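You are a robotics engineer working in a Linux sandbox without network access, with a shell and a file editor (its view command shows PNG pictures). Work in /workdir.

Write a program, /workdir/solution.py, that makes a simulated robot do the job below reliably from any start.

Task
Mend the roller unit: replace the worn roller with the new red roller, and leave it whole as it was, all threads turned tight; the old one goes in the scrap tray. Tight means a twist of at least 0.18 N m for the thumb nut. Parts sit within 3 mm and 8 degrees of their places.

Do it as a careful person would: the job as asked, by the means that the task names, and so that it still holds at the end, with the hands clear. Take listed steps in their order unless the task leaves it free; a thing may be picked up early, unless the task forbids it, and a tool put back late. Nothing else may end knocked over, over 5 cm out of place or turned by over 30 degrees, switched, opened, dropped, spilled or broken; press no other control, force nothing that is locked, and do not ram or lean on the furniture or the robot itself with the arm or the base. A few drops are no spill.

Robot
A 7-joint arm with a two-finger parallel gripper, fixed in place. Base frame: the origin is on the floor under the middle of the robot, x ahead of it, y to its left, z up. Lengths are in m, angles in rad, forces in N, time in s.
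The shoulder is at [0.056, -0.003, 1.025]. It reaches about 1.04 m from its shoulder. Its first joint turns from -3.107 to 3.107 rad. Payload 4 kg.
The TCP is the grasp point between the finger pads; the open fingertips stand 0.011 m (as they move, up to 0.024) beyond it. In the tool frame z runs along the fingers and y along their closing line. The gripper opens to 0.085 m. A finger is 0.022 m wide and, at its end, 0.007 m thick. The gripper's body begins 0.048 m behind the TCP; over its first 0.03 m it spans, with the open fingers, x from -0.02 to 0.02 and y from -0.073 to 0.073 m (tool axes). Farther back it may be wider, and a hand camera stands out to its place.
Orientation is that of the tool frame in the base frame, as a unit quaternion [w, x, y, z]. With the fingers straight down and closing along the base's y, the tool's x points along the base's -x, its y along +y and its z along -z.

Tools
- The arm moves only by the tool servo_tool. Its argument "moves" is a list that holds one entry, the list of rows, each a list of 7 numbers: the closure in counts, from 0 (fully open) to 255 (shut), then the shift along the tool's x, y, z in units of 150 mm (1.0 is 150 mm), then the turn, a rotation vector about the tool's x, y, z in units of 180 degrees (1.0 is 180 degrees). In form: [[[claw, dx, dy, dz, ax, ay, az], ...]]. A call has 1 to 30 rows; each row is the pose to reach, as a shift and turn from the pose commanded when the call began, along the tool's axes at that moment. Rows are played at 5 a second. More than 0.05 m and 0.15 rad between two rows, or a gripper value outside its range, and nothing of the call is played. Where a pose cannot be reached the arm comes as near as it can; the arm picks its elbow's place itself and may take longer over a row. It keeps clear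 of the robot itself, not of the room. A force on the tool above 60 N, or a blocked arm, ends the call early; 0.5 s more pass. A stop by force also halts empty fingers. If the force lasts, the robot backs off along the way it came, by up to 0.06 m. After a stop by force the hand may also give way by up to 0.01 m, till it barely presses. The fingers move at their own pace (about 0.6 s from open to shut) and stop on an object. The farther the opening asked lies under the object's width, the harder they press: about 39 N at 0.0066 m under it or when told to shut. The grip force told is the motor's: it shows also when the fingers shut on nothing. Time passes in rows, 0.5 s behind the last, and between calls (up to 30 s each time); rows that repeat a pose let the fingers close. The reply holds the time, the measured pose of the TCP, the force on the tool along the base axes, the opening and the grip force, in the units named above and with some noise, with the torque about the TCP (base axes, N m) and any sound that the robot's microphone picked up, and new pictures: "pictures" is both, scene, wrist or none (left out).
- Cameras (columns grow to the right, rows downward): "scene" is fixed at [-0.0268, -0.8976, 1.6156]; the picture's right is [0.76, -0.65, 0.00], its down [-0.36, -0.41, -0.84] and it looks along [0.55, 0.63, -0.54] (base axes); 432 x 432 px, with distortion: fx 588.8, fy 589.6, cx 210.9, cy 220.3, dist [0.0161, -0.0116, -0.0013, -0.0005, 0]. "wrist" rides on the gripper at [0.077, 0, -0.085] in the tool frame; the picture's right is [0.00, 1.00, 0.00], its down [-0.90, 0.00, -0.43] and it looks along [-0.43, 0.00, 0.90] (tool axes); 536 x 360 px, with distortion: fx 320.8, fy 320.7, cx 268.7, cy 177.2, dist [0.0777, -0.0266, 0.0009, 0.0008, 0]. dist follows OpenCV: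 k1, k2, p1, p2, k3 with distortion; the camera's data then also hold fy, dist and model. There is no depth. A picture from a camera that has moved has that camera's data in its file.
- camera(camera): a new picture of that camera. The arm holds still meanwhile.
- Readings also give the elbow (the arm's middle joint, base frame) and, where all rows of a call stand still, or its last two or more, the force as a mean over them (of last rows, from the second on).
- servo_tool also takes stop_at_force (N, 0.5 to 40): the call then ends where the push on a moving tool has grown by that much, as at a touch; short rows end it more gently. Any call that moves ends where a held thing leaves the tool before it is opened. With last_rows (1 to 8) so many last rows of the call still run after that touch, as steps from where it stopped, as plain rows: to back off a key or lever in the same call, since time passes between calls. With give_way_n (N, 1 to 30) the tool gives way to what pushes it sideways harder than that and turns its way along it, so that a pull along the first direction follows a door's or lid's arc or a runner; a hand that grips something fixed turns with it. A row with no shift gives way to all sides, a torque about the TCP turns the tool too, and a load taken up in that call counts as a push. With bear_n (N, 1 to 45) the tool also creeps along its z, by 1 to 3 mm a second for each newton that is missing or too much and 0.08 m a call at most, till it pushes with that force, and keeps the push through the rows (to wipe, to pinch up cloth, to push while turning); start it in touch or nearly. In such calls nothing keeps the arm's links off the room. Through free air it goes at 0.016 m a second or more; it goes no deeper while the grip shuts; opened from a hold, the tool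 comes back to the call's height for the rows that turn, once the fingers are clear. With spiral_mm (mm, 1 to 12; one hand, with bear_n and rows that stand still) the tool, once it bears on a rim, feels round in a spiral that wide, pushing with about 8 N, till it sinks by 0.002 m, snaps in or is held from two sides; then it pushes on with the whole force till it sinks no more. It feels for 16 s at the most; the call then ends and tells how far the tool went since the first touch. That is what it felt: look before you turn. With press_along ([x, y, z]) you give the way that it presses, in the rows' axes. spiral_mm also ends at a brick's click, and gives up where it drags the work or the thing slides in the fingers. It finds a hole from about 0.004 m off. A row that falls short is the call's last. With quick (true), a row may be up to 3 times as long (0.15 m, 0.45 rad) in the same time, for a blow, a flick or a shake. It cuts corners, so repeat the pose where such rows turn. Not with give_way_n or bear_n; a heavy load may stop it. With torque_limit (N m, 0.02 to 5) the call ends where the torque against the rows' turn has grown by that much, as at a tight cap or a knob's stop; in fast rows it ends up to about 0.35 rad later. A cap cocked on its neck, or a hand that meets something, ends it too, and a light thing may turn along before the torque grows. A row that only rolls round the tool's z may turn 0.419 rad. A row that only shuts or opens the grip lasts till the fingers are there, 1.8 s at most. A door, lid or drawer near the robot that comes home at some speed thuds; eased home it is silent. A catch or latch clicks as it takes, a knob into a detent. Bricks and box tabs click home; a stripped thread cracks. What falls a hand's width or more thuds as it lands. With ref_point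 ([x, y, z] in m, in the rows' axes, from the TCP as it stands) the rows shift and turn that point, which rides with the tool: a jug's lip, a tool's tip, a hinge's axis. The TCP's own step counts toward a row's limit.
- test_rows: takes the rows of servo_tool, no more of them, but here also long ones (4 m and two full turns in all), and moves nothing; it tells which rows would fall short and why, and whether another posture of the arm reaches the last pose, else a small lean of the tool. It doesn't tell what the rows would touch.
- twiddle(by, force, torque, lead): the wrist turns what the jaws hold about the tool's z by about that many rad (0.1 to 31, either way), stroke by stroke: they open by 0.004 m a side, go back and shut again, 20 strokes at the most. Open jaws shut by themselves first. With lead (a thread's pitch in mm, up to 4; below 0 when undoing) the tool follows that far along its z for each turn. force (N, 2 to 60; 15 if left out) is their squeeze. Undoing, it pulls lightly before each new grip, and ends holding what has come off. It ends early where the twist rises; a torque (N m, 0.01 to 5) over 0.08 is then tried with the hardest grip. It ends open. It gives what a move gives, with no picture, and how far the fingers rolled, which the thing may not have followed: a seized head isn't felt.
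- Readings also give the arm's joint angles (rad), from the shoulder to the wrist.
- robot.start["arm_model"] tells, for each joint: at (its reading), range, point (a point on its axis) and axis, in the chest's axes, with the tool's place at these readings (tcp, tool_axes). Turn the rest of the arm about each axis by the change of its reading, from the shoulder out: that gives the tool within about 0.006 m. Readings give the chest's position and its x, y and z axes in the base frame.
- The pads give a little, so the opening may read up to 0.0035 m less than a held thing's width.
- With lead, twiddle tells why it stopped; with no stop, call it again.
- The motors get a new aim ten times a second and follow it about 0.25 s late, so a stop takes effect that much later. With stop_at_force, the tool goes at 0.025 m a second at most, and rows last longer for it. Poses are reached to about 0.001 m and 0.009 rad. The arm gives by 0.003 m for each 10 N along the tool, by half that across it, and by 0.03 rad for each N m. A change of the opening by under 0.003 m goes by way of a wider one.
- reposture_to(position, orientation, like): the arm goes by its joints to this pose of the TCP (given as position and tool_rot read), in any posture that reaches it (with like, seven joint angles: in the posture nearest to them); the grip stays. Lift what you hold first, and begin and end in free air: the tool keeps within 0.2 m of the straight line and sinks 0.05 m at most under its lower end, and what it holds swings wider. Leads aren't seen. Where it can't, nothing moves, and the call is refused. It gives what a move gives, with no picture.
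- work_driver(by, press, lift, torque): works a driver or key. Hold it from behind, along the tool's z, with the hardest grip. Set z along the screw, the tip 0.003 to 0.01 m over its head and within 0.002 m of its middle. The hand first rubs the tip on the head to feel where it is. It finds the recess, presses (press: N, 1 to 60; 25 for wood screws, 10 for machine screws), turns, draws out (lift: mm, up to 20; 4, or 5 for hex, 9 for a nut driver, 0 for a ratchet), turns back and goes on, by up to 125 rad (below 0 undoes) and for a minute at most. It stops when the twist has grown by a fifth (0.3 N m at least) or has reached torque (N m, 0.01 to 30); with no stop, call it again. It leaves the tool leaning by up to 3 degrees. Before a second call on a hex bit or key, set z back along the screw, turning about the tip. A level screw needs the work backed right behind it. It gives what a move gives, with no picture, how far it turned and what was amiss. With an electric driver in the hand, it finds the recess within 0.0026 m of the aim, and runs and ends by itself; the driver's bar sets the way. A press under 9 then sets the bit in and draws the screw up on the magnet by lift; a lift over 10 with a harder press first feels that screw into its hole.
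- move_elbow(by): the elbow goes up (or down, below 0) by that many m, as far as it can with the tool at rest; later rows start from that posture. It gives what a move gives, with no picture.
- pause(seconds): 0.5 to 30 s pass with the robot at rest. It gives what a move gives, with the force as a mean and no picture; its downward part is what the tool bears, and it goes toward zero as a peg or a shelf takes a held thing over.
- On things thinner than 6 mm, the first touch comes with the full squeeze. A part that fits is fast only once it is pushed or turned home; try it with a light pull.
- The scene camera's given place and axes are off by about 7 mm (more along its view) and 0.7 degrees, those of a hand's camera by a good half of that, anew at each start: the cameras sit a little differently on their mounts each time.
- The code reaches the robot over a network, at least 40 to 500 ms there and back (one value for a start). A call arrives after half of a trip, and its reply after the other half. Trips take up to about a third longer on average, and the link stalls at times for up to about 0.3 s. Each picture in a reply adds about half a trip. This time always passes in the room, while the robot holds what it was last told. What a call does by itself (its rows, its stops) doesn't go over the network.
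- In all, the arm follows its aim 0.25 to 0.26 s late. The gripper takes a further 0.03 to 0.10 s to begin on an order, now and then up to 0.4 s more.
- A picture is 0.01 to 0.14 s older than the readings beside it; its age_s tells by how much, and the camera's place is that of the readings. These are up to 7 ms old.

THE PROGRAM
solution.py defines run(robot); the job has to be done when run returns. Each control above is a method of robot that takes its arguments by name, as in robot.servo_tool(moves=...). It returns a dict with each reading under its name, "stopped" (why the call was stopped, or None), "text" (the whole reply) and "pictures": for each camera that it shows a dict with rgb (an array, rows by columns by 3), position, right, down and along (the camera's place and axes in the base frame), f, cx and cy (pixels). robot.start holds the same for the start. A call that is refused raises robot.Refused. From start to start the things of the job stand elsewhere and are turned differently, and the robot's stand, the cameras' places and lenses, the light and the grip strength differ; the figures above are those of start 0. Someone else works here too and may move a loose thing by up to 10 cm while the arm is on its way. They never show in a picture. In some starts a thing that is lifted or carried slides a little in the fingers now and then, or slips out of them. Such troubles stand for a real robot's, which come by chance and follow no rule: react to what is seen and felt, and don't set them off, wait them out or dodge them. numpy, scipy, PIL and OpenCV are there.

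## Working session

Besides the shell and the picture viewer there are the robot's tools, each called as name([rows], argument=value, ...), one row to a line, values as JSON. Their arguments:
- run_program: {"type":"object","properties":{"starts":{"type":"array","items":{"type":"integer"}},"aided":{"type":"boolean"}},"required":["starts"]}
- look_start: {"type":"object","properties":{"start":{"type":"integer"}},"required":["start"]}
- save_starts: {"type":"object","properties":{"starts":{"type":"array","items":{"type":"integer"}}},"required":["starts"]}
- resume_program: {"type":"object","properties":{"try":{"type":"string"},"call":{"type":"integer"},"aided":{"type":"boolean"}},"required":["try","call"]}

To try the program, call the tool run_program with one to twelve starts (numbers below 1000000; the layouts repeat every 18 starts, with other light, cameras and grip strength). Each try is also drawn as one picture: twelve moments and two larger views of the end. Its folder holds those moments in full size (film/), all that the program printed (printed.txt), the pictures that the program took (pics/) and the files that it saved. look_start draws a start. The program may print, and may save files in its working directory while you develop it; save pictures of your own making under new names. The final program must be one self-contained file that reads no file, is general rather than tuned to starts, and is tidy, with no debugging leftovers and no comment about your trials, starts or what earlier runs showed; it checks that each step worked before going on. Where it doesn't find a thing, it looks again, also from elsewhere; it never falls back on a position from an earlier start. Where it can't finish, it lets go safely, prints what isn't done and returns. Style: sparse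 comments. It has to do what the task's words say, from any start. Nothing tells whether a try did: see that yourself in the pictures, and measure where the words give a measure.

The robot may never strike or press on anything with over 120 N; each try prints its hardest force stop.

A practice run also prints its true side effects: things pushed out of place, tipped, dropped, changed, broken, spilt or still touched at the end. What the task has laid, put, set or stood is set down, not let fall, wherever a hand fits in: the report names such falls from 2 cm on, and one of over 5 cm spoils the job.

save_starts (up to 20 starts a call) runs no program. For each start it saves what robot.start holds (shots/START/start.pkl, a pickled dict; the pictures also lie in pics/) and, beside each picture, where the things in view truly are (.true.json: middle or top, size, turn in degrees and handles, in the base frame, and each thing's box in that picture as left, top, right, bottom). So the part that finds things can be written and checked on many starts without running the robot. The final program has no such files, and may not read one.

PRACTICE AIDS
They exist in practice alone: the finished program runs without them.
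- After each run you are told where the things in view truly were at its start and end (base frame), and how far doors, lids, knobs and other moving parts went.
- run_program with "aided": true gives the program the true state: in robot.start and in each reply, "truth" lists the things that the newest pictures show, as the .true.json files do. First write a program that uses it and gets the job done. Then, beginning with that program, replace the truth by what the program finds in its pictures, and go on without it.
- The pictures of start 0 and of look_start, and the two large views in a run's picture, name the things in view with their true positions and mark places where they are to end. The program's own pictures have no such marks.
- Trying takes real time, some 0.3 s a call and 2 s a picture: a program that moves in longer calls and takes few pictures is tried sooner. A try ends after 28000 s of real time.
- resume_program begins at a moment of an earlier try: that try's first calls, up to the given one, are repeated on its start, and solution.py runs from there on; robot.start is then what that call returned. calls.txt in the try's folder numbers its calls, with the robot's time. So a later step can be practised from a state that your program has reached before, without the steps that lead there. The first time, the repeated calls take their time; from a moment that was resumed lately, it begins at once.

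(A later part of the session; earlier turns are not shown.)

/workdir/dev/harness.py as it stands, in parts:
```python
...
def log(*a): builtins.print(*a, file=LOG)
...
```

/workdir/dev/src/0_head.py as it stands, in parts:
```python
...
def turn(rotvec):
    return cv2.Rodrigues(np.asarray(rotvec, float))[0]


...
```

```bash
cd /workdir; wc -l dev/src/*.py; cat > dev/lg.sh <<'E'
#!/bin/bash
# lg.sh run from to [width]: log lines between two clock values, shortened
awk -v a=$2 -v b=$3 '/^[0-9]+ [0-9.]+ /{t=$2} t>=a && t<=b' /workdir/runs/$1/log.txt | sed 's/joints allow a turn.*//; s/mean force: [^]]*]//; s/stopped in row \([0-9]*\): the force.*/force r\1/; s/<transfer//; s/<_resume//; s/stop_at_force/saf/; s/ M \[[^]]*\]//; s/ j7 [-0-9.]*//; s/\(PIC [^ ]*\) .*/\1/' | sed "s/{'pictures': 'wrist'}//" | cut -c1-${4:-210}
E
dev/lg.sh 019_start12 590 830 200; grep "PIC" runs/019_start12/log.txt | sed 's/\(PIC [^ ]*\) .*\(top plate [^;]*\);.*/\1 \2/' | cut -c1-90
```

```text
  164 dev/src/0_head.py
  189 dev/src/1_view.py
  354 dev/src/2_parts.py
  150 dev/src/3_arm.py
   59 dev/src/4_bench.py
  771 dev/src/5_job.py
 1687 total
1 591.6 fingers<locate 2  [0.632, -0.1003, 0.9599] yaw -1.571 tilt 0.003 J[-0.5 0.9 -0.9 1.1 0.6 1.4 1.4] F [0.5, 0.5, 0.5] gap 0.0852 0.0 
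2 597.6 travel<lookouts<search_long<locate 24  [0.6377, -0.1001, 0.961] yaw 2.221 tilt 0.007 J[-0.3 0.8 -0.3 1.1 0.2 1.4 -0.9] F [-0.2, 1.1, -0.5] gap 0.0852 0.0 
3 600.0 travel<lookouts<search_long<locate 7  [0.64, -0.0993, 0.9596] yaw 1.571 tilt 0.002 J[-0.3 0.7 -0.2 1.0 0.1 1.4 -1.5] F [0.0, -1.1, 0.7] gap 0.0852 0.2 
4 601.2 look<lookouts<search_long<locate 1  [0.64, -0.0996, 0.9594] yaw 1.574 tilt 0.002 J[-0.3 0.7 -0.2 1.0 0.1 1.4 -1.5] F [-0.6, 0.6, 0.9] gap 0.0852 0.0 
   PIC 001_lookouts
5 605.9 travel<lookouts<search_long<locate 17  [0.6393, -0.1002, 0.9596] yaw -3.136 tilt 0.007 J[-0.4 0.8 -0.5 1.0 0.4 1.4 -0.0] F [-0.4, 0.1, 0.3] gap 0.0852 0.0 
6 607.1 look<lookouts<search_long<locate 1  [0.6394, -0.1001, 0.9598] yaw -3.138 tilt 0.007 J[-0.4 0.8 -0.5 1.0 0.4 1.4 -0.0] F [0.6, -0.1, 0.2] gap 0.0852 0.1 
   PIC 002_lookouts
7 611.9 travel<lookouts<search_long<locate 17  [0.64, -0.0999, 0.9599] yaw -1.569 tilt 0.000 J[-0.5 0.9 -0.8 1.0 0.6 1.5 1.4] F [0.2, 0.3, 0.4] gap 0.0852 0.0 
8 613.0 look<lookouts<search_long<locate 1  [0.6401, -0.0998, 0.9603] yaw -1.569 tilt 0.003 J[-0.5 0.9 -0.8 1.0 0.6 1.5 1.4] F [0.1, -0.3, 0.4] gap 0.0852 0.1 
   PIC 003_lookouts
     ev tumbled top plate 0.97 [ 0.5927 -0.0662  0.7529] h 1.643 tilt 173
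9 628.7 fingers<draw_clear<pick<stand_up 2  [0.6401, -0.0998, 0.9602] yaw -1.569 tilt 0.003 J[-0.5 0.9 -0.8 1.0 0.6 1.5 1.4] F [-1.1, -0.4, 1.3] gap 0.0197 0.0 
10 632.9 travel<draw_clear<pick<stand_up 16  [0.6012, -0.0658, 0.8224] yaw -3.068 tilt 0.004 J[-0.4 0.8 -0.5 1.4 0.4 1.0 -0.1] F [-0.9, 0.2, -0.7] gap 0.0197 0.2 
11 635.3 feel<lower<draw_clear<pick<stand_up 7 {'saf': 4} [0.6004, -0.0652, 0.7971] yaw -3.068 tilt 0.006 J[-0.4 0.9 -0.4 1.4 0.4 0.9 -0.1] F [0.4, -0.5, -0.8] gap 0.0197 0.0 
12 638.1 feel<lower<draw_clear<pick<stand_up 20 {'saf': 3} [0.5988, -0.0654, 0.7862] yaw -3.068 tilt 0.004 J[-0.4 0.9 -0.4 1.5 0.4 0.9 -0.1] F [0.4, -0.1, 1.0] gap 0.0197 0.0 STOP force r9
13 639.6 draw_clear<pick<stand_up 3 {'bear_n': 8} [0.5992, -0.0659, 0.786] yaw -3.070 tilt 0.003 J[-0.4 0.9 -0.4 1.5 0.4 0.9 -0.1] F [-5.6, -0.7, 10.3] gap 0.0197 0.1 
14 644.6 draw_clear<pick<stand_up 20 {'bear_n': 8} [0.5835, -0.0655, 0.781] yaw -3.068 tilt 0.010 J[-0.4 0.9 -0.4 1.5 0.4 0.8 -0.1] F [1.7, -0.3, 7.1] gap 0.0197 0.1 
15 647.4 feel<rise<draw_clear<pick<stand_up 9 {'saf': 20} [0.5806, -0.0664, 0.8171] yaw -3.068 tilt 0.003 J[-0.4 0.8 -0.4 1.5 0.4 0.9 -0.1] F [-0.3, 0.2, -1.2] gap 0.0197 0.1 
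## 647 call 15 top plate: it lay too close to its neighbours to be gripped
16 649.2 fingers<locate 2  [0.5804, -0.0664, 0.8167] yaw -3.068 tilt 0.002 J[-0.4 0.8 -0.4 1.5 0.4 0.9 -0.1] F [-1.5, 0.6, -0.8] gap 0.0853 0.1 
17 653.6 travel<lookouts<search_long<locate 17  [0.592, -0.0651, 0.9584] yaw 1.574 tilt 0.003 J[-0.2 0.6 -0.1 1.3 0.0 1.2 -1.5] F [-1.0, 0.7, -0.4] gap 0.0853 0.1 
18 654.8 look<lookouts<search_long<locate 1  [0.5919, -0.0651, 0.9582] yaw 1.574 tilt 0.003 J[-0.2 0.6 -0.1 1.3 0.0 1.2 -1.5] F [0.2, 0.9, -0.2] gap 0.0853 0.0 
   PIC 004_lookouts
19 659.6 travel<lookouts<search_long<locate 17  [0.5917, -0.0665, 0.9596] yaw -3.140 tilt 0.004 J[-0.4 0.7 -0.4 1.3 0.3 1.3 -0.1] F [-0.2, 0.1, 0.4] gap 0.0853 0.0 
20 660.8 look<lookouts<search_long<locate 1  [0.5917, -0.0664, 0.9595] yaw 3.142 tilt 0.004 J[-0.4 0.7 -0.4 1.3 0.3 1.3 -0.1] F [-0.9, -0.6, -0.4] gap 0.0853 0.1 
   PIC 005_lookouts
21 665.6 travel<lookouts<search_long<locate 17  [0.591, -0.0654, 0.9589] yaw -1.576 tilt 0.003 J[-0.5 0.7 -0.8 1.3 0.5 1.3 1.3] F [-1.0, -0.3, -0.2] gap 0.0853 0.0 
22 666.8 look<lookouts<search_long<locate 1  [0.5911, -0.0653, 0.9591] yaw -1.576 tilt 0.002 J[-0.5 0.7 -0.8 1.3 0.5 1.3 1.3] F [-0.7, 0.0, -0.3] gap 0.0853 0.0 
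   PIC 006_lookouts
     ev tumbled top plate 0.97 [ 0.5777 -0.0667  0.7499] h -1.500 tilt 180
23 680.7 fingers<close_on<pick<stand_up 2  [0.5911, -0.0653, 0.959] yaw -1.568 tilt 0.002 J[-0.6 0.7 -0.8 1.3 0.5 1.3 1.3] F [0.7, 0.4, 0.2] gap 0.0702 0.2 
24 686.6 travel<close_on<pick<stand_up 24  [0.5762, -0.0098, 0.8359] yaw 2.190 tilt 0.004 J[-0.1 0.7 -0.1 1.5 0.1 0.9 -1.0] F [0.2, -0.3, 0.1] gap 0.0702 0.1 
25 688.8 travel<close_on<pick<stand_up 6  [0.5726, 0.0029, 0.8361] yaw 1.643 tilt 0.000 J[0.0 0.7 0.0 1.6 -0.0 0.9 -1.5] F [-0.6, 0.1, -0.1] gap 0.0702 0.0 
26 693.4 feel<close_on<pick<stand_up 18 {'saf': 6} [0.5729, 0.0031, 0.7664] yaw 1.644 tilt 0.003 J[0.0 0.8 0.0 1.6 -0.0 0.7 -1.5] F [0.2, -1.1, -0.4] gap 0.0702 0.0 
27 694.6 settle<close_on<pick<stand_up 1  [0.5728, 0.0036, 0.7658] yaw 1.644 tilt 0.003 J[0.0 0.8 0.0 1.6 -0.0 0.7 -1.5] F [-0.7, -0.4, -0.1] gap 0.0702 0.0 
28 696.7 fingers<close_on<pick<stand_up 2  [0.573, 0.0036, 0.7659] yaw 1.644 tilt 0.002 J[0.0 0.8 0.0 1.6 -0.0 0.7 -1.5] F [-0.4, 0.2, 0.0] gap 0.0562 39.6 
29 698.9 feel<lift<pick<stand_up 6 {'saf': 8} [0.5722, 0.004, 0.7879] yaw 1.644 tilt 0.006 J[0.0 0.8 0.0 1.6 -0.0 0.8 -1.5] F [-0.4, -0.9, -1.3] gap 0.0562 39.6 
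30 703.0 travel<set_down<park<stand_up 12  [0.5429, -0.1703, 0.8241] yaw 1.574 tilt 0.006 J[-0.3 0.7 0.0 1.6 -0.0 0.8 -1.2] F [-0.4, 0.4, -2.7] gap 0.0562 39.8 
31 706.6 feel<lower<set_down<park<stand_up 13 {'saf': 4} [0.5421, -0.1694, 0.7753] yaw 1.574 tilt 0.004 J[-0.3 0.8 0.0 1.6 -0.0 0.7 -1.2] F [0.6, 0.4, -2.0] gap 0.0562 39.6 
32 709.1 feel<lower<set_down<park<stand_up 12 {'saf': 3} [0.5412, -0.1695, 0.7677] yaw 1.574 tilt 0.004 J[-0.3 0.8 0.0 1.6 0.0 0.7 -1.2] F [0.0, -0.1, -0.8] gap 0.0562 39.6 STOP force r8
33 710.7 fingers<let_go<set_down<park<stand_up 2  [0.5414, -0.1696, 0.768] yaw 1.574 tilt 0.004 J[-0.3 0.8 0.0 1.6 0.0 0.7 -1.2] F [-0.2, 0.0, 0.6] gap 0.0682 0.1 
34 712.9 feel<let_go<set_down<park<stand_up 6 {'saf': 20} [0.5424, -0.1687, 0.7918] yaw 1.574 tilt 0.004 J[-0.3 0.8 0.0 1.6 0.0 0.8 -1.2] F [0.0, -0.8, 0.3] gap 0.0682 0.0 
35 714.5 fingers<locate 2  [0.5418, -0.1691, 0.7915] yaw 1.574 tilt 0.004 J[-0.3 0.8 -0.0 1.6 -0.0 0.8 -1.2] F [-0.6, -0.6, -0.6] gap 0.085 0.0 
36 717.5 travel<lookouts<search_long<locate 10  [0.5402, -0.1013, 0.9592] yaw 1.574 tilt 0.002 J[-0.2 0.5 0.0 1.5 -0.0 1.2 -1.3] F [-0.1, -0.4, -0.6] gap 0.085 0.0 
37 718.7 look<lookouts<search_long<locate 1  [0.5402, -0.1013, 0.9589] yaw 1.574 tilt 0.004 J[-0.2 0.5 0.0 1.5 -0.0 1.2 -1.3] F [-0.5, 0.2, -1.0] gap 0.085 0.1 
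   PIC 007_lookouts
38 723.5 travel<lookouts<search_long<locate 17  [0.5419, -0.1003, 0.9604] yaw -3.140 tilt 0.004 J[-0.4 0.5 -0.4 1.5 0.2 1.2 0.0] F [0.1, -0.2, 0.2] gap 0.085 0.0 
39 724.6 look<lookouts<search_long<locate 1  [0.542, -0.1004, 0.9601] yaw -3.142 tilt 0.004 J[-0.4 0.5 -0.4 1.5 0.2 1.2 0.0] F [0.3, 0.7, -0.4] gap 0.085 0.0 
   PIC 008_lookouts
40 729.4 travel<lookouts<search_long<locate 17  [0.5414, -0.1005, 0.9605] yaw -1.574 tilt 0.003 J[-0.7 0.6 -0.8 1.5 0.4 1.2 1.4] F [0.4, -0.5, 0.3] gap 0.085 0.1 
41 730.6 look<lookouts<search_long<locate 1  [0.5414, -0.1005, 0.9606] yaw -1.574 tilt 0.003 J[-0.7 0.6 -0.8 1.5 0.4 1.2 1.4] F [1.2, -0.3, 0.6] gap 0.085 0.1 
   PIC 009_lookouts
     ev tumbled top plate 0.69 [ 0.6247 -0.0953  0.7682] h 1.574 tilt 90
42 747.4 travel<lookouts<search_long<locate 6  [0.6169, -0.0958, 0.9598] yaw -1.574 tilt 0.002 J[-0.5 0.8 -0.7 1.1 0.5 1.4 1.4] F [0.5, 0.3, 0.3] gap 0.085 0.1 
43 748.6 look<lookouts<search_long<locate 1  [0.6167, -0.0959, 0.9601] yaw -1.574 tilt 0.002 J[-0.5 0.8 -0.7 1.2 0.5 1.4 1.4] F [0.3, -0.4, -0.4] gap 0.085 0.1 
   PIC 010_lookouts
44 753.4 travel<lookouts<search_long<locate 17  [0.6158, -0.0952, 0.9593] yaw -3.138 tilt 0.004 J[-0.4 0.7 -0.4 1.2 0.2 1.3 0.0] F [0.1, 0.1, -0.1] gap 0.085 0.0 
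45 754.5 look<lookouts<search_long<locate 1  [0.6157, -0.0954, 0.9597] yaw -3.136 tilt 0.004 J[-0.4 0.7 -0.4 1.2 0.2 1.3 0.0] F [0.3, 0.7, 0.4] gap 0.085 0.0 
   PIC 011_lookouts
46 759.3 travel<lookouts<search_long<locate 17  [0.6163, -0.0951, 0.9598] yaw 1.571 tilt 0.000 J[-0.2 0.7 0.0 1.2 0.0 1.3 -1.4] F [0.7, -1.5, 0.4] gap 0.085 0.1 
47 760.5 look<lookouts<search_long<locate 1  [0.6163, -0.0953, 0.9597] yaw 1.574 tilt 0.003 J[-0.2 0.7 0.0 1.2 0.0 1.3 -1.4] F [0.1, 0.0, -0.2] gap 0.085 0.1 
   PIC 012_lookouts
     ev tumbled top plate 0.63 [ 0.6296 -0.0868  0.7531] h 1.569 tilt 99
48 783.7 fingers<close_on<pick<stand_up 2  [0.6163, -0.0953, 0.9597] yaw 1.574 tilt 0.003 J[-0.2 0.7 0.0 1.2 0.0 1.3 -1.4] F [-0.1, -0.6, -0.2] gap 0.0179 0.2 
49 787.1 travel<close_on<pick<stand_up 11  [0.6281, 0.0025, 0.8906] yaw 1.568 tilt 0.930 J[0.6 1.0 0.4 1.1 0.5 1.4 -2.1] F [0.4, 0.0, 0.2] gap 0.0181 0.0 
50 792.9 feel<close_on<pick<stand_up 24 {'saf': 6} [0.6266, 0.003, 0.7947] yaw 1.568 tilt 0.931 J[0.6 1.2 0.4 1.1 0.5 1.3 -2.2] F [0.5, 0.1, -0.2] gap 0.0181 0.2 
51 794.7 feel<close_on<pick<stand_up 4 {'saf': 6} [0.6278, 0.0024, 0.7892] yaw 1.568 tilt 0.930 J[0.6 1.2 0.4 1.1 0.5 1.3 -2.2] F [0.1, 0.7, 1.3] gap 0.018 0.1 STOP force r4
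52 797.1 feel<rise<close_on<pick<stand_up 7 {'saf': 20} [0.6271, 0.0023, 0.8189] yaw 1.570 tilt 0.929 J[0.6 1.1 0.4 1.2 0.5 1.3 -2.2] F [0.5, 0.2, -0.5] gap 0.0183 0.2 
## 797 call 52 top plate: the fingers met something on the way down
53 803.4 fingers<see_loose<locate 2  [0.6252, 0.0012, 0.8178] yaw 1.563 tilt 0.930 J[0.6 1.1 0.4 1.2 0.5 1.3 -2.2] F [-2.8, -0.2, 0.5] gap 0.0404 0.0 
54 805.9 travel<see_loose<locate 7  [0.6281, 0.0005, 0.8916] yaw 1.570 tilt 0.685 J[0.5 0.9 0.3 1.2 0.4 1.3 -2.0] F [1.4, 0.4, 0.4] gap 0.0404 0.1 
55 807.0 look<see_loose<locate 1  [0.628, 0.0005, 0.8915] yaw 1.570 tilt 0.688 J[0.5 0.9 0.3 1.2 0.4 1.3 -2.0] F [-0.9, -0.2, 1.4] gap 0.0404 0.1 
   PIC 013_see_loose
     ev see_loose top plate 0.63 [ 0.6221 -0.0851  0.7545] h 1.575 up -0.16
56 816.1 fingers<close_on<pick<stand_up 2  [0.628, 0.0006, 0.8915] yaw 1.570 tilt 0.688 J[0.5 0.9 0.3 1.2 0.4 1.3 -2.0] F [0.6, -0.2, 0.2] gap 0.0132 0.1 
57 818.1 travel<close_on<pick<stand_up 5  [0.6284, -0.0099, 0.8902] yaw 1.575 tilt 0.929 J[0.6 1.0 0.4 1.2 0.5 1.4 -2.1] F [-0.7, -0.4, -1.0] gap 0.0132 0.1 
58 823.9 feel<close_on<pick<stand_up 24 {'saf': 6} [0.6283, -0.0093, 0.7956] yaw 1.573 tilt 0.927 J[0.6 1.2 0.4 1.2 0.5 1.2 -2.2] F [-0.4, 1.0, 0.4] gap 0.0132 0.1 
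59 825.7 feel<close_on<pick<stand_up 4 {'saf': 6} [0.6273, -0.0094, 0.7891] yaw 1.574 tilt 0.928 J[0.6 1.2 0.4 1.2 0.5 1.2 -2.2] F [-0.9, -1.1, -0.1] gap 0.0132 0.1 STOP force r4
60 828.1 feel<rise<close_on<pick<stand_up 7 {'saf': 20} [0.6273, -0.0098, 0.8186] yaw 1.576 tilt 0.926 J[0.6 1.1 0.4 1.2 0.5 1.3 -2.2] F [0.2, -0.5, -0.2] gap 0.0132 0.0 
## 828 call 60 top plate: the fingers met something on the way down
   PIC 001_lookouts top plate [0.593, -0.066, 0.752] y-86.0 t174
   PIC 002_lookouts top plate [0.593, -0.066, 0.752] y-86.0 t174
   PIC 003_lookouts top plate [0.593, -0.066, 0.752] y-86.0 t174
   PIC 004_lookouts top plate [0.578, -0.067, 0.748] y-86.0 t180
   PIC 005_lookouts top plate [0.578, -0.067, 0.748] y-86.0 t180
   PIC 006_lookouts top plate [0.578, -0.067, 0.748] y-86.0 t180
   PIC 007_lookouts top plate [0.542, -0.24, 0.75] y-90.0 t178
   PIC 008_lookouts top plate [0.542, -0.24, 0.75] y-90.0 t178
   PIC 009_lookouts top plate [0.542, -0.24, 0.75] y-90.0 t178
   PIC 010_lookouts top plate [0.542, -0.24, 0.75] y-90.0 t178
   PIC 011_lookouts top plate [0.542, -0.24, 0.75] y-90.0 t178
   PIC 012_lookouts top plate [0.542, -0.24, 0.75] y-90.0 t178
   PIC 013_see_loose top plate [0.542, -0.24, 0.75] y-90.0 t178
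   PIC 014_see_loose top plate [0.542, -0.24, 0.75] y-90.0 t178
   PIC 015_see_loose top plate [0.542, -0.24, 0.75] y-90.0 t178
   PIC 016_see_loose top plate [0.542, -0.24, 0.75] y-90.0 t178
   PIC 017_see_loose top plate [0.542, -0.24, 0.75] y-90.0 t178
   PIC 018_see_loose top plate [0.542, -0.24, 0.75] y-90.0 t178
   PIC 019_see_loose top plate [0.542, -0.24, 0.75] y-90.0 t178
   PIC 020_see_loose top plate [0.542, -0.24, 0.75] y-90.0 t178
   PIC 021_see_loose top plate [0.542, -0.24, 0.75] y-90.0 t178
   PIC 022_see_loose top plate [0.542, -0.24, 0.75] y-90.0 t178
   PIC 023_lookouts top plate [0.542, -0.24, 0.75] y-90.0 t178
   PIC 024_lookouts top plate [0.542, -0.24, 0.75] y-90.0 t178
   PIC 025_lookouts top plate [0.542, -0.24, 0.75] y-90.0 t178
   PIC 026_lookouts top plate [0.542, -0.24, 0.75] y-90.0 t178
   PIC 027_lookouts top plate [0.542, -0.24, 0.75] y-90.0 t178
   PIC 028_lookouts top plate [0.542, -0.24, 0.75] y-90.0 t178
```

```bash
cd /workdir; wc -l dev/src/*.py; cat dev/src/0_head.py dev/src/1_view.py
```

```text
  164 dev/src/0_head.py
  189 dev/src/1_view.py
  354 dev/src/2_parts.py
  150 dev/src/3_arm.py
   59 dev/src/4_bench.py
  771 dev/src/5_job.py
 1687 total
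"""Replace the worn roller of the roller unit.

The unit is stripped onto the bench and built up again in the leaflet's order.
Parts are found by fitting their outlines to pictures of the hand camera, whose
mounting error is measured on the unit itself.
"""
from dataclasses import dataclass, replace
from functools import cache, cached_property
from itertools import product
from typing import Callable

import cv2
import numpy as np
from scipy.optimize import least_squares
from scipy.spatial.transform import Rotation

PI = np.pi
UP = np.array([0.0, 0.0, 1.0])


class Trouble(Exception):
    """The job cannot go on."""


class Mishap(Trouble):
    """A step went wrong and may be tried again."""


class Slip(Mishap):
    """The held part has left the fingers."""


# ---------------------------------------------------------------- geometry

def vec(*values):
    return np.array(values, float)


def norm(v):
    return np.linalg.norm(v, axis=-1)


def turn(rotvec):
    return cv2.Rodrigues(np.asarray(rotvec, float))[0]


def spin(angle):
    return turn(UP * angle)


def rotvec_of(matrix):
    return Rotation.from_matrix(matrix).as_rotvec()


def wrap(angle, period=2 * PI):
    return (angle + period / 2) % period - period / 2


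def lattice(radius, step):
    """Level offsets within a radius, the nearest first."""
    ticks = step * np.arange(-int(radius / step), int(radius / step) + 1)
    points = np.stack(np.meshgrid(ticks, ticks, [0.0]), -1).reshape(-1, 3)
    points = points[norm(points) <= radius]
    return points[np.argsort(norm(points), kind="stable")]


@dataclass
class Pose:
    p: np.ndarray
    R: np.ndarray

    def out(self, local):
        return np.asarray(local) @ self.R.T + self.p

    def into(self, world):
        return (np.asarray(world) - self.p) @ self.R

    def __mul__(self, other):
        return Pose(self.out(other.p), self.R @ other.R)

    def inverse(self):
        return Pose(-self.p @ self.R, self.R.T)

    def shifted(self, shift):
        return Pose(self.p + shift, self.R)

    def way_to(self, other, step):
        """Poses up to the other one, at most this angle apart."""
        angles = rotvec_of(self.R.T @ other.R)
        shares = np.linspace(0, 1, 2 + int(norm(angles) / step))[1:]
        return [Pose(self.p + k * (other.p - self.p), self.R @ turn(k * angles)) for k in shares]

    @property
    def heading(self):
        return float(np.arctan2(self.R[1, 0], self.R[0, 0]))


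class Box:
    def __init__(self, frame, low, high):
        low, high = vec(*low), vec(*high)
        self.pose, self.half = Pose(frame.out((low + high) / 2), frame.R), np.abs(high - low) / 2
        self.top = self.pose.p[2] + np.abs(frame.R[2]) @ self.half

    def distance(self, points):
        d = np.abs(self.pose.into(points)) - self.half
        return norm(np.maximum(d, 0)) + np.minimum(d.max(-1), 0)

    def plan_distance(self, points):
        return self.distance(points + (self.pose.p[2] - points[..., 2:]) * UP)

    def hides(self, eye, points):
        a = self.pose.into(eye)
        d = self.pose.into(points) - a + 1e-12
        t0, t1 = (-self.half - a) / d, (self.half - a) / d
        enter, leave = np.minimum(t0, t1).max(-1), np.maximum(t0, t1).min(-1)
        return (enter < leave) & (leave > 0) & (enter < 1 - 0.002 / norm(d))

    def points(self, step):
        ticks = [np.linspace(-h, h, 2 + int(2 * h / step)) for h in self.half]
        return self.pose.out(np.stack(np.meshgrid(*ticks), -1).reshape(-1, 3))


def block(half_x, half_y, height, x=0.0, y=0.0):
    return (x - half_x, y - half_y, 0.0), (x + half_x, y + half_y, height)


# ---------------------------------------------------------------- the hand

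WIDEST = 0.0855
ORIGIN = Pose(np.zeros(3), np.eye(3))


def tool_axes(yaw, pitch=0.0):
    """Fingers down. At yaw 0 they close along y; pitch lifts the camera's side."""
    return spin(yaw) @ turn([0, pitch, 0]) @ np.diag([-1.0, 1.0, -1.0])


def yaw_of(axes):
    return float(np.arctan2(-axes[0, 1], axes[1, 1]))


def fingertip(gap):
    """How far the fingertips stand beyond the TCP."""
    return float(np.interp(gap, [0, 0.016, 0.032, 0.045, 0.057, 0.07, 0.085],
                           [0.024, 0.0242, 0.0233, 0.0218, 0.0198, 0.0165, 0.011]))


@cache
def hand_points(gap):
    """Points that fill the fingers, gripper, wrist and camera, in the tool frame."""
    h, tip = gap / 2, fingertip(gap)
    # z, inner y, outer y, half thickness
    sections = np.array([(-0.25, 0, 0.047, 0.047), (-0.1, 0, 0.066, 0.04),
                         (-0.063, 0, 0.064 + h / 5, 0.038), (-0.048, 0, 0.05 + h / 1.8, 0.02),
                         (tip - 0.047, h, h + 0.031, 0.02), (tip - 0.037, h, h + 0.017, 0.011),
                         (tip - 0.008, h, h + 0.012, 0.011), (tip, h, h + 0.0075, 0.011)])
    points = [Box(ORIGIN, (0.04, -0.045, -0.11), (0.1, 0.045, -0.07)).points(0.02)]
    for z in np.r_[-0.25:-0.1:0.03, sections[1:, 0], tip - vec(0.004, 0.015, 0.025, 0.054)]:
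        inner, outer, thick = (np.interp(z, sections[:, 0], column) for column in sections.T[1:])
        x, y = np.linspace(-thick, thick, 3 + int(thick / 0.005)), np.linspace(inner, outer, 3 + int(thick / 0.007))
        points.append(np.stack(np.meshgrid(x, np.r_[y, -y], z), -1).reshape(-1, 3))
    return np.vstack(points)


# ---------------------------------------------------------------- pictures

DIRECTIONS = np.arange(12) * PI / 12


def sample(image, uv):
    flat = np.ascontiguousarray(uv, np.float32).reshape(-1, 2)
    padded = np.zeros((len(flat) // 4096 + 1) * 8192, np.float32).reshape(-1, 2)
    padded[:len(flat)] = flat
    values = cv2.remap(image, padded.reshape(-1, 4096, 2), None, cv2.INTER_LINEAR)
    return values.reshape(len(padded), -1)[:len(flat)].reshape(uv.shape[:-1] + image.shape[2:])


def camera_pose(picture):
    u, _, vt = np.linalg.svd(np.array([picture[k] for k in ("right", "down", "along")], float).T)
    return Pose(vec(*picture["position"]), u @ vt)


class View:
    """A picture of the hand camera; eye is that camera's pose in the tool frame."""

    def __init__(self, picture, tool, gap, eye):
        rgb = picture["rgb"].astype(np.float32)
        self.focal = vec(picture["f"], picture.get("fy", picture["f"]))
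        self.centre = vec(picture["cx"], picture["cy"])
        self.dist = vec(*picture.get("dist", np.zeros(5)))
        self.cam = self.given = tool * eye
        tone = cv2.GaussianBlur(np.sqrt(rgb + 4) * 16, (0, 0), 0.7)
        self.gx = cv2.Scharr(tone, cv2.CV_32F, 1, 0) / 32
        self.gy = cv2.Scharr(tone, cv2.CV_32F, 0, 1) / 32
        xx, yy, xy = (self.gx ** 2).mean(2), (self.gy ** 2).mean(2), (self.gx * self.gy).mean(2)
        self.grain = max(0.8, 3 * float(np.sqrt(np.percentile(xx + yy, 35))))
        self.slant = np.dstack([xx - yy, 2 * xy]) / (xx + yy + self.grain ** 2)[..., None]
        fingers = self.finger_mask(rgb.shape[:2], tool, gap)
        self.open = np.pad(1 - fingers[3:-3, 3:-3], 3).astype(np.float32)
        self.colour = self.classify(rgb, fingers > 0)

    def finger_mask(self, shape, tool, gap):
        mask, half, tip = np.zeros(shape, np.uint8), gap / 2, fingertip(gap)
        links = ((0.0115, 0.008, 0.0), (0.009, 0.016, 0.006), (0.016, 0.03, 0.04), (0.02, 0.045, 0.055))
        for side, (thick, outer, back) in product((-1, 1), links):
            link = Box(tool, (-thick, side * half, -0.06), (thick, side * (half + outer), tip - back))
            cv2.fillConvexPoly(mask, cv2.convexHull(self.project(link.points(0.01)).round().astype(np.int32)), 1)
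        return mask

    def classify(self, rgb, fingers):
        tone = np.log(cv2.GaussianBlur(rgb, (0, 0), 1.0) + 6)
        # The fingers are a neutral grey: they give the white balance.
        tone -= np.median(tone[fingers] - tone[fingers][:, 1:2], axis=0)
        r, g, b = tone.transpose(2, 0, 1)
        green = (g - r > 0.07) & (g - b > 0.04) & (g - (r + b) / 2 > 0.08)
        level = np.median(g[green] if green.any() else g)
        masks = {"bench": green & (g > level - 0.75),
                 "yellow": (g - b > 0.6) & (r - g > 0) & (r - g < 0.45) & (r > level - 0.35),
                 "red": (r - g > 0.65) & (g - b < 0.33),
                 "blue": (b - r > 0.45) & (b - g > 0.15),
                 "brown": (r - g > 0.2) & (r - g < 0.65) & (g - b > 0.12) & (g - b < 0.55)}
        masks["grey"] = ~(masks["bench"] | masks["yellow"] | masks["red"] | masks["blue"])
        masks["black"] = masks["grey"] & (g < level - 0.1)
        return {name: mask * self.open for name, mask in masks.items()}

    def correct(self, mount):
        self.cam = self.given * Pose(mount[:3], turn(mount[3:]))

    def project(self, points):
        c = self.cam.into(points)
        depth = np.maximum(c[..., 2], 1e-3)
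        x, y = np.clip(c[..., 0] / depth, -1.3, 1.3), np.clip(c[..., 1] / depth, -1.0, 1.0)
        k1, k2, p1, p2, k3 = self.dist
        r2 = x * x + y * y
        k = 1 + r2 * (k1 + r2 * (k2 + r2 * k3))
        return np.stack([x * k + 2 * p1 * x * y + p2 * (r2 + 2 * x * x),
                         y * k + p1 * (r2 + 2 * y * y) + 2 * p2 * x * y], -1) * self.focal + self.centre

    def sees(self, points, blockers=()):
        seen = sample(self.open, self.project(points)) > 0.9
        for blocker in blockers:
            seen &= ~blocker.hides(self.cam.p, points)
        return seen

    def share(self, colour, points):
        """How much of the points (last axis but one) has the colour; little if few are in view."""
        uv = self.project(points)
        seen = np.maximum(sample(self.open, uv).mean(-1), 0.5)
        return sample(self.colour[colour], uv).mean(-1) / seen

    def normals(self, points, tangents):
        uv = self.project(points)
        t = self.project(points + tangents * 1e-4) - uv
        t /= norm(t)[..., None] + 1e-12
        return uv, np.stack([-t[..., 1], t[..., 0]], -1)

    def agreement(self, uv, n):
        """Per point, near 1 where the picture has an edge with this normal."""
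        s = sample(self.slant, uv)
        return s[..., 0] * (n[..., 0] ** 2 - n[..., 1] ** 2) + s[..., 1] * 2 * n[..., 0] * n[..., 1]

    @cached_property
    def edge_distances(self):
        """How far each pixel is from an edge, for each of twelve directions of its normal, one below the other."""
        angle, faint = np.arctan2(self.slant[..., 1], self.slant[..., 0]) / 2, norm(self.slant) * self.open < 0.6
        return np.vstack([cv2.distanceTransform(np.uint8(faint | (np.abs(wrap(angle - a, PI)) > 0.2)), cv2.DIST_L2, 3)
                          for a in DIRECTIONS])

    def nearness(self, points, tangents, blur):
        """Like share, but of the points that lie within about so many pixels of an edge in their direction."""
        uv, n = self.normals(points, tangents)
        seen = sample(self.open, uv)
        uv[..., 1] += len(self.open) * (np.round(np.arctan2(n[..., 1], n[..., 0]) * 12 / PI) % 12)
        near = seen / (1 + (sample(self.edge_distances, uv) / blur) ** 2)
        return near.mean(-1) / np.maximum(seen.mean(-1), 0.7)

    def find_edges(self, uv, n, reach):
        """The nearest clear edge across each outline point: pixel, normal, weight."""
        steps = np.arange(-reach - 0.5, reach + 0.6, 0.25)
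        grid = uv[:, None] + steps[None, :, None] * n[:, None]
        gx, gy, nx, ny = sample(self.gx, grid), sample(self.gy, grid), n[:, None, 0:1], n[:, None, 1:2]
        across = ((gx * nx + gy * ny) ** 2).mean(-1)
        along = ((gy * nx - gx * ny) ** 2).mean(-1)
        strength = np.sqrt(across)
        inner = strength[:, 1:-1]
        peak = (inner >= strength[:, :-2]) & (inner > strength[:, 2:]) & (across > 3 * along)[:, 1:-1]
        clear = inner / (inner + 2 * self.grain)
        merit = peak * (inner > 0.7 * self.grain) * clear * np.exp(-0.5 * (steps[1:-1] / reach) ** 2)
        row, best = np.arange(len(uv)), merit.argmax(1) + 1
        a, b, c = (strength[row, best + k] for k in (-1, 0, 1))
        shift = steps[best] + 0.25 * np.clip((a - c) / (2 * (a - 2 * b + c) - 1e-9), -0.5, 0.5)
        return uv + shift[:, None] * n, n, (merit.max(1) > 0) * clear[row, best - 1]

    def trace(self, outline, pose, blockers=()):
        """The outline's visible points in the part's frame, with their pixels and normals."""
        edges = outline(pose.into(self.cam.p))
        edges = edges[self.sees(pose.out(edges[:, :3]), blockers)]
        return edges[:, :3], *self.normals(pose.out(edges[:, :3]), edges[:, 3:] @ pose.R.T)

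    def support(self, outline, pose, blockers=(), all_round=False):
        """How much of the outline shows. All round, its weakest direction counts: a straight edge won't do."""
        points, uv, n = self.trace(outline, pose, blockers)
        agreement = self.agreement(uv, n)
        mean = float(agreement.sum()) / max(len(points), 50)
        if not all_round:
            return mean
        weights = (n @ [np.cos(DIRECTIONS), np.sin(DIRECTIONS)]) ** 6
        return min(mean, float(((agreement @ weights + 1.5 * mean) / (weights.sum(0) + 3)).min()))

    def align(self, outline, pose, shifts, turns=(0.0,), blockers=()):
        """The best support among these shifts and turns about the vertical, and its pose."""
        best = (0.0, pose)
        for angle in turns:
            turned = Pose(pose.p, spin(angle) @ pose.R)
            points, _, n = self.trace(outline, turned, blockers)
            if len(points) >= 30:
                some = np.linspace(0, len(points) - 1, min(len(points), 120)).astype(int)
                scores = self.agreement(self.project(turned.out(points[some]) + shifts[:, None]), n[some]).mean(1)
                if scores.max() > best[0]:
                    best = (float(scores.max()), turned.shifted(shifts[scores.argmax()]))
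        return best


def fit(views, outline, pose, freedom, axes=np.eye(3), blockers=(), reaches=(3, 2, 1.5), mount=None):
    """Move a pose onto the pictures' edges, along and about the axes as far as freedom allows.

    A correction of the camera's mount, if given, is refined in place along with it."""
    spread = np.r_[freedom, [0.004] * 3 + [0.01] * 3 if mount is not None else []]

    def moved(x):
        d = x * spread
        if mount is not None:
            mount[:] = d[6:]
            for view in views:
                view.correct(mount)
        return Pose(pose.p + axes @ d[:3], turn(axes @ d[3:6]) @ pose.R)

    def misfit(x, found, scale):
        now, errors = moved(x), [x]
        for view, points, pixels, normals, weight in found:
            off = ((view.project(now.out(points)) - pixels) * normals).sum(1) / scale
            errors.append(weight * np.sign(off) * np.sqrt(np.log1p(off ** 2)))
        return np.concatenate(errors)

    x = np.r_[np.zeros(6), mount / spread[6:] if mount is not None else []]
    for reach in reaches:
        now = moved(x)
        traces = [(view, *view.trace(outline, now, blockers)) for view in views]
        found = [(view, points, *view.find_edges(uv, n, reach)) for view, points, uv, n in traces if len(points)]
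        x = least_squares(misfit, x, args=(found, reach / 4), max_nfev=20).x
    return moved(x)
```

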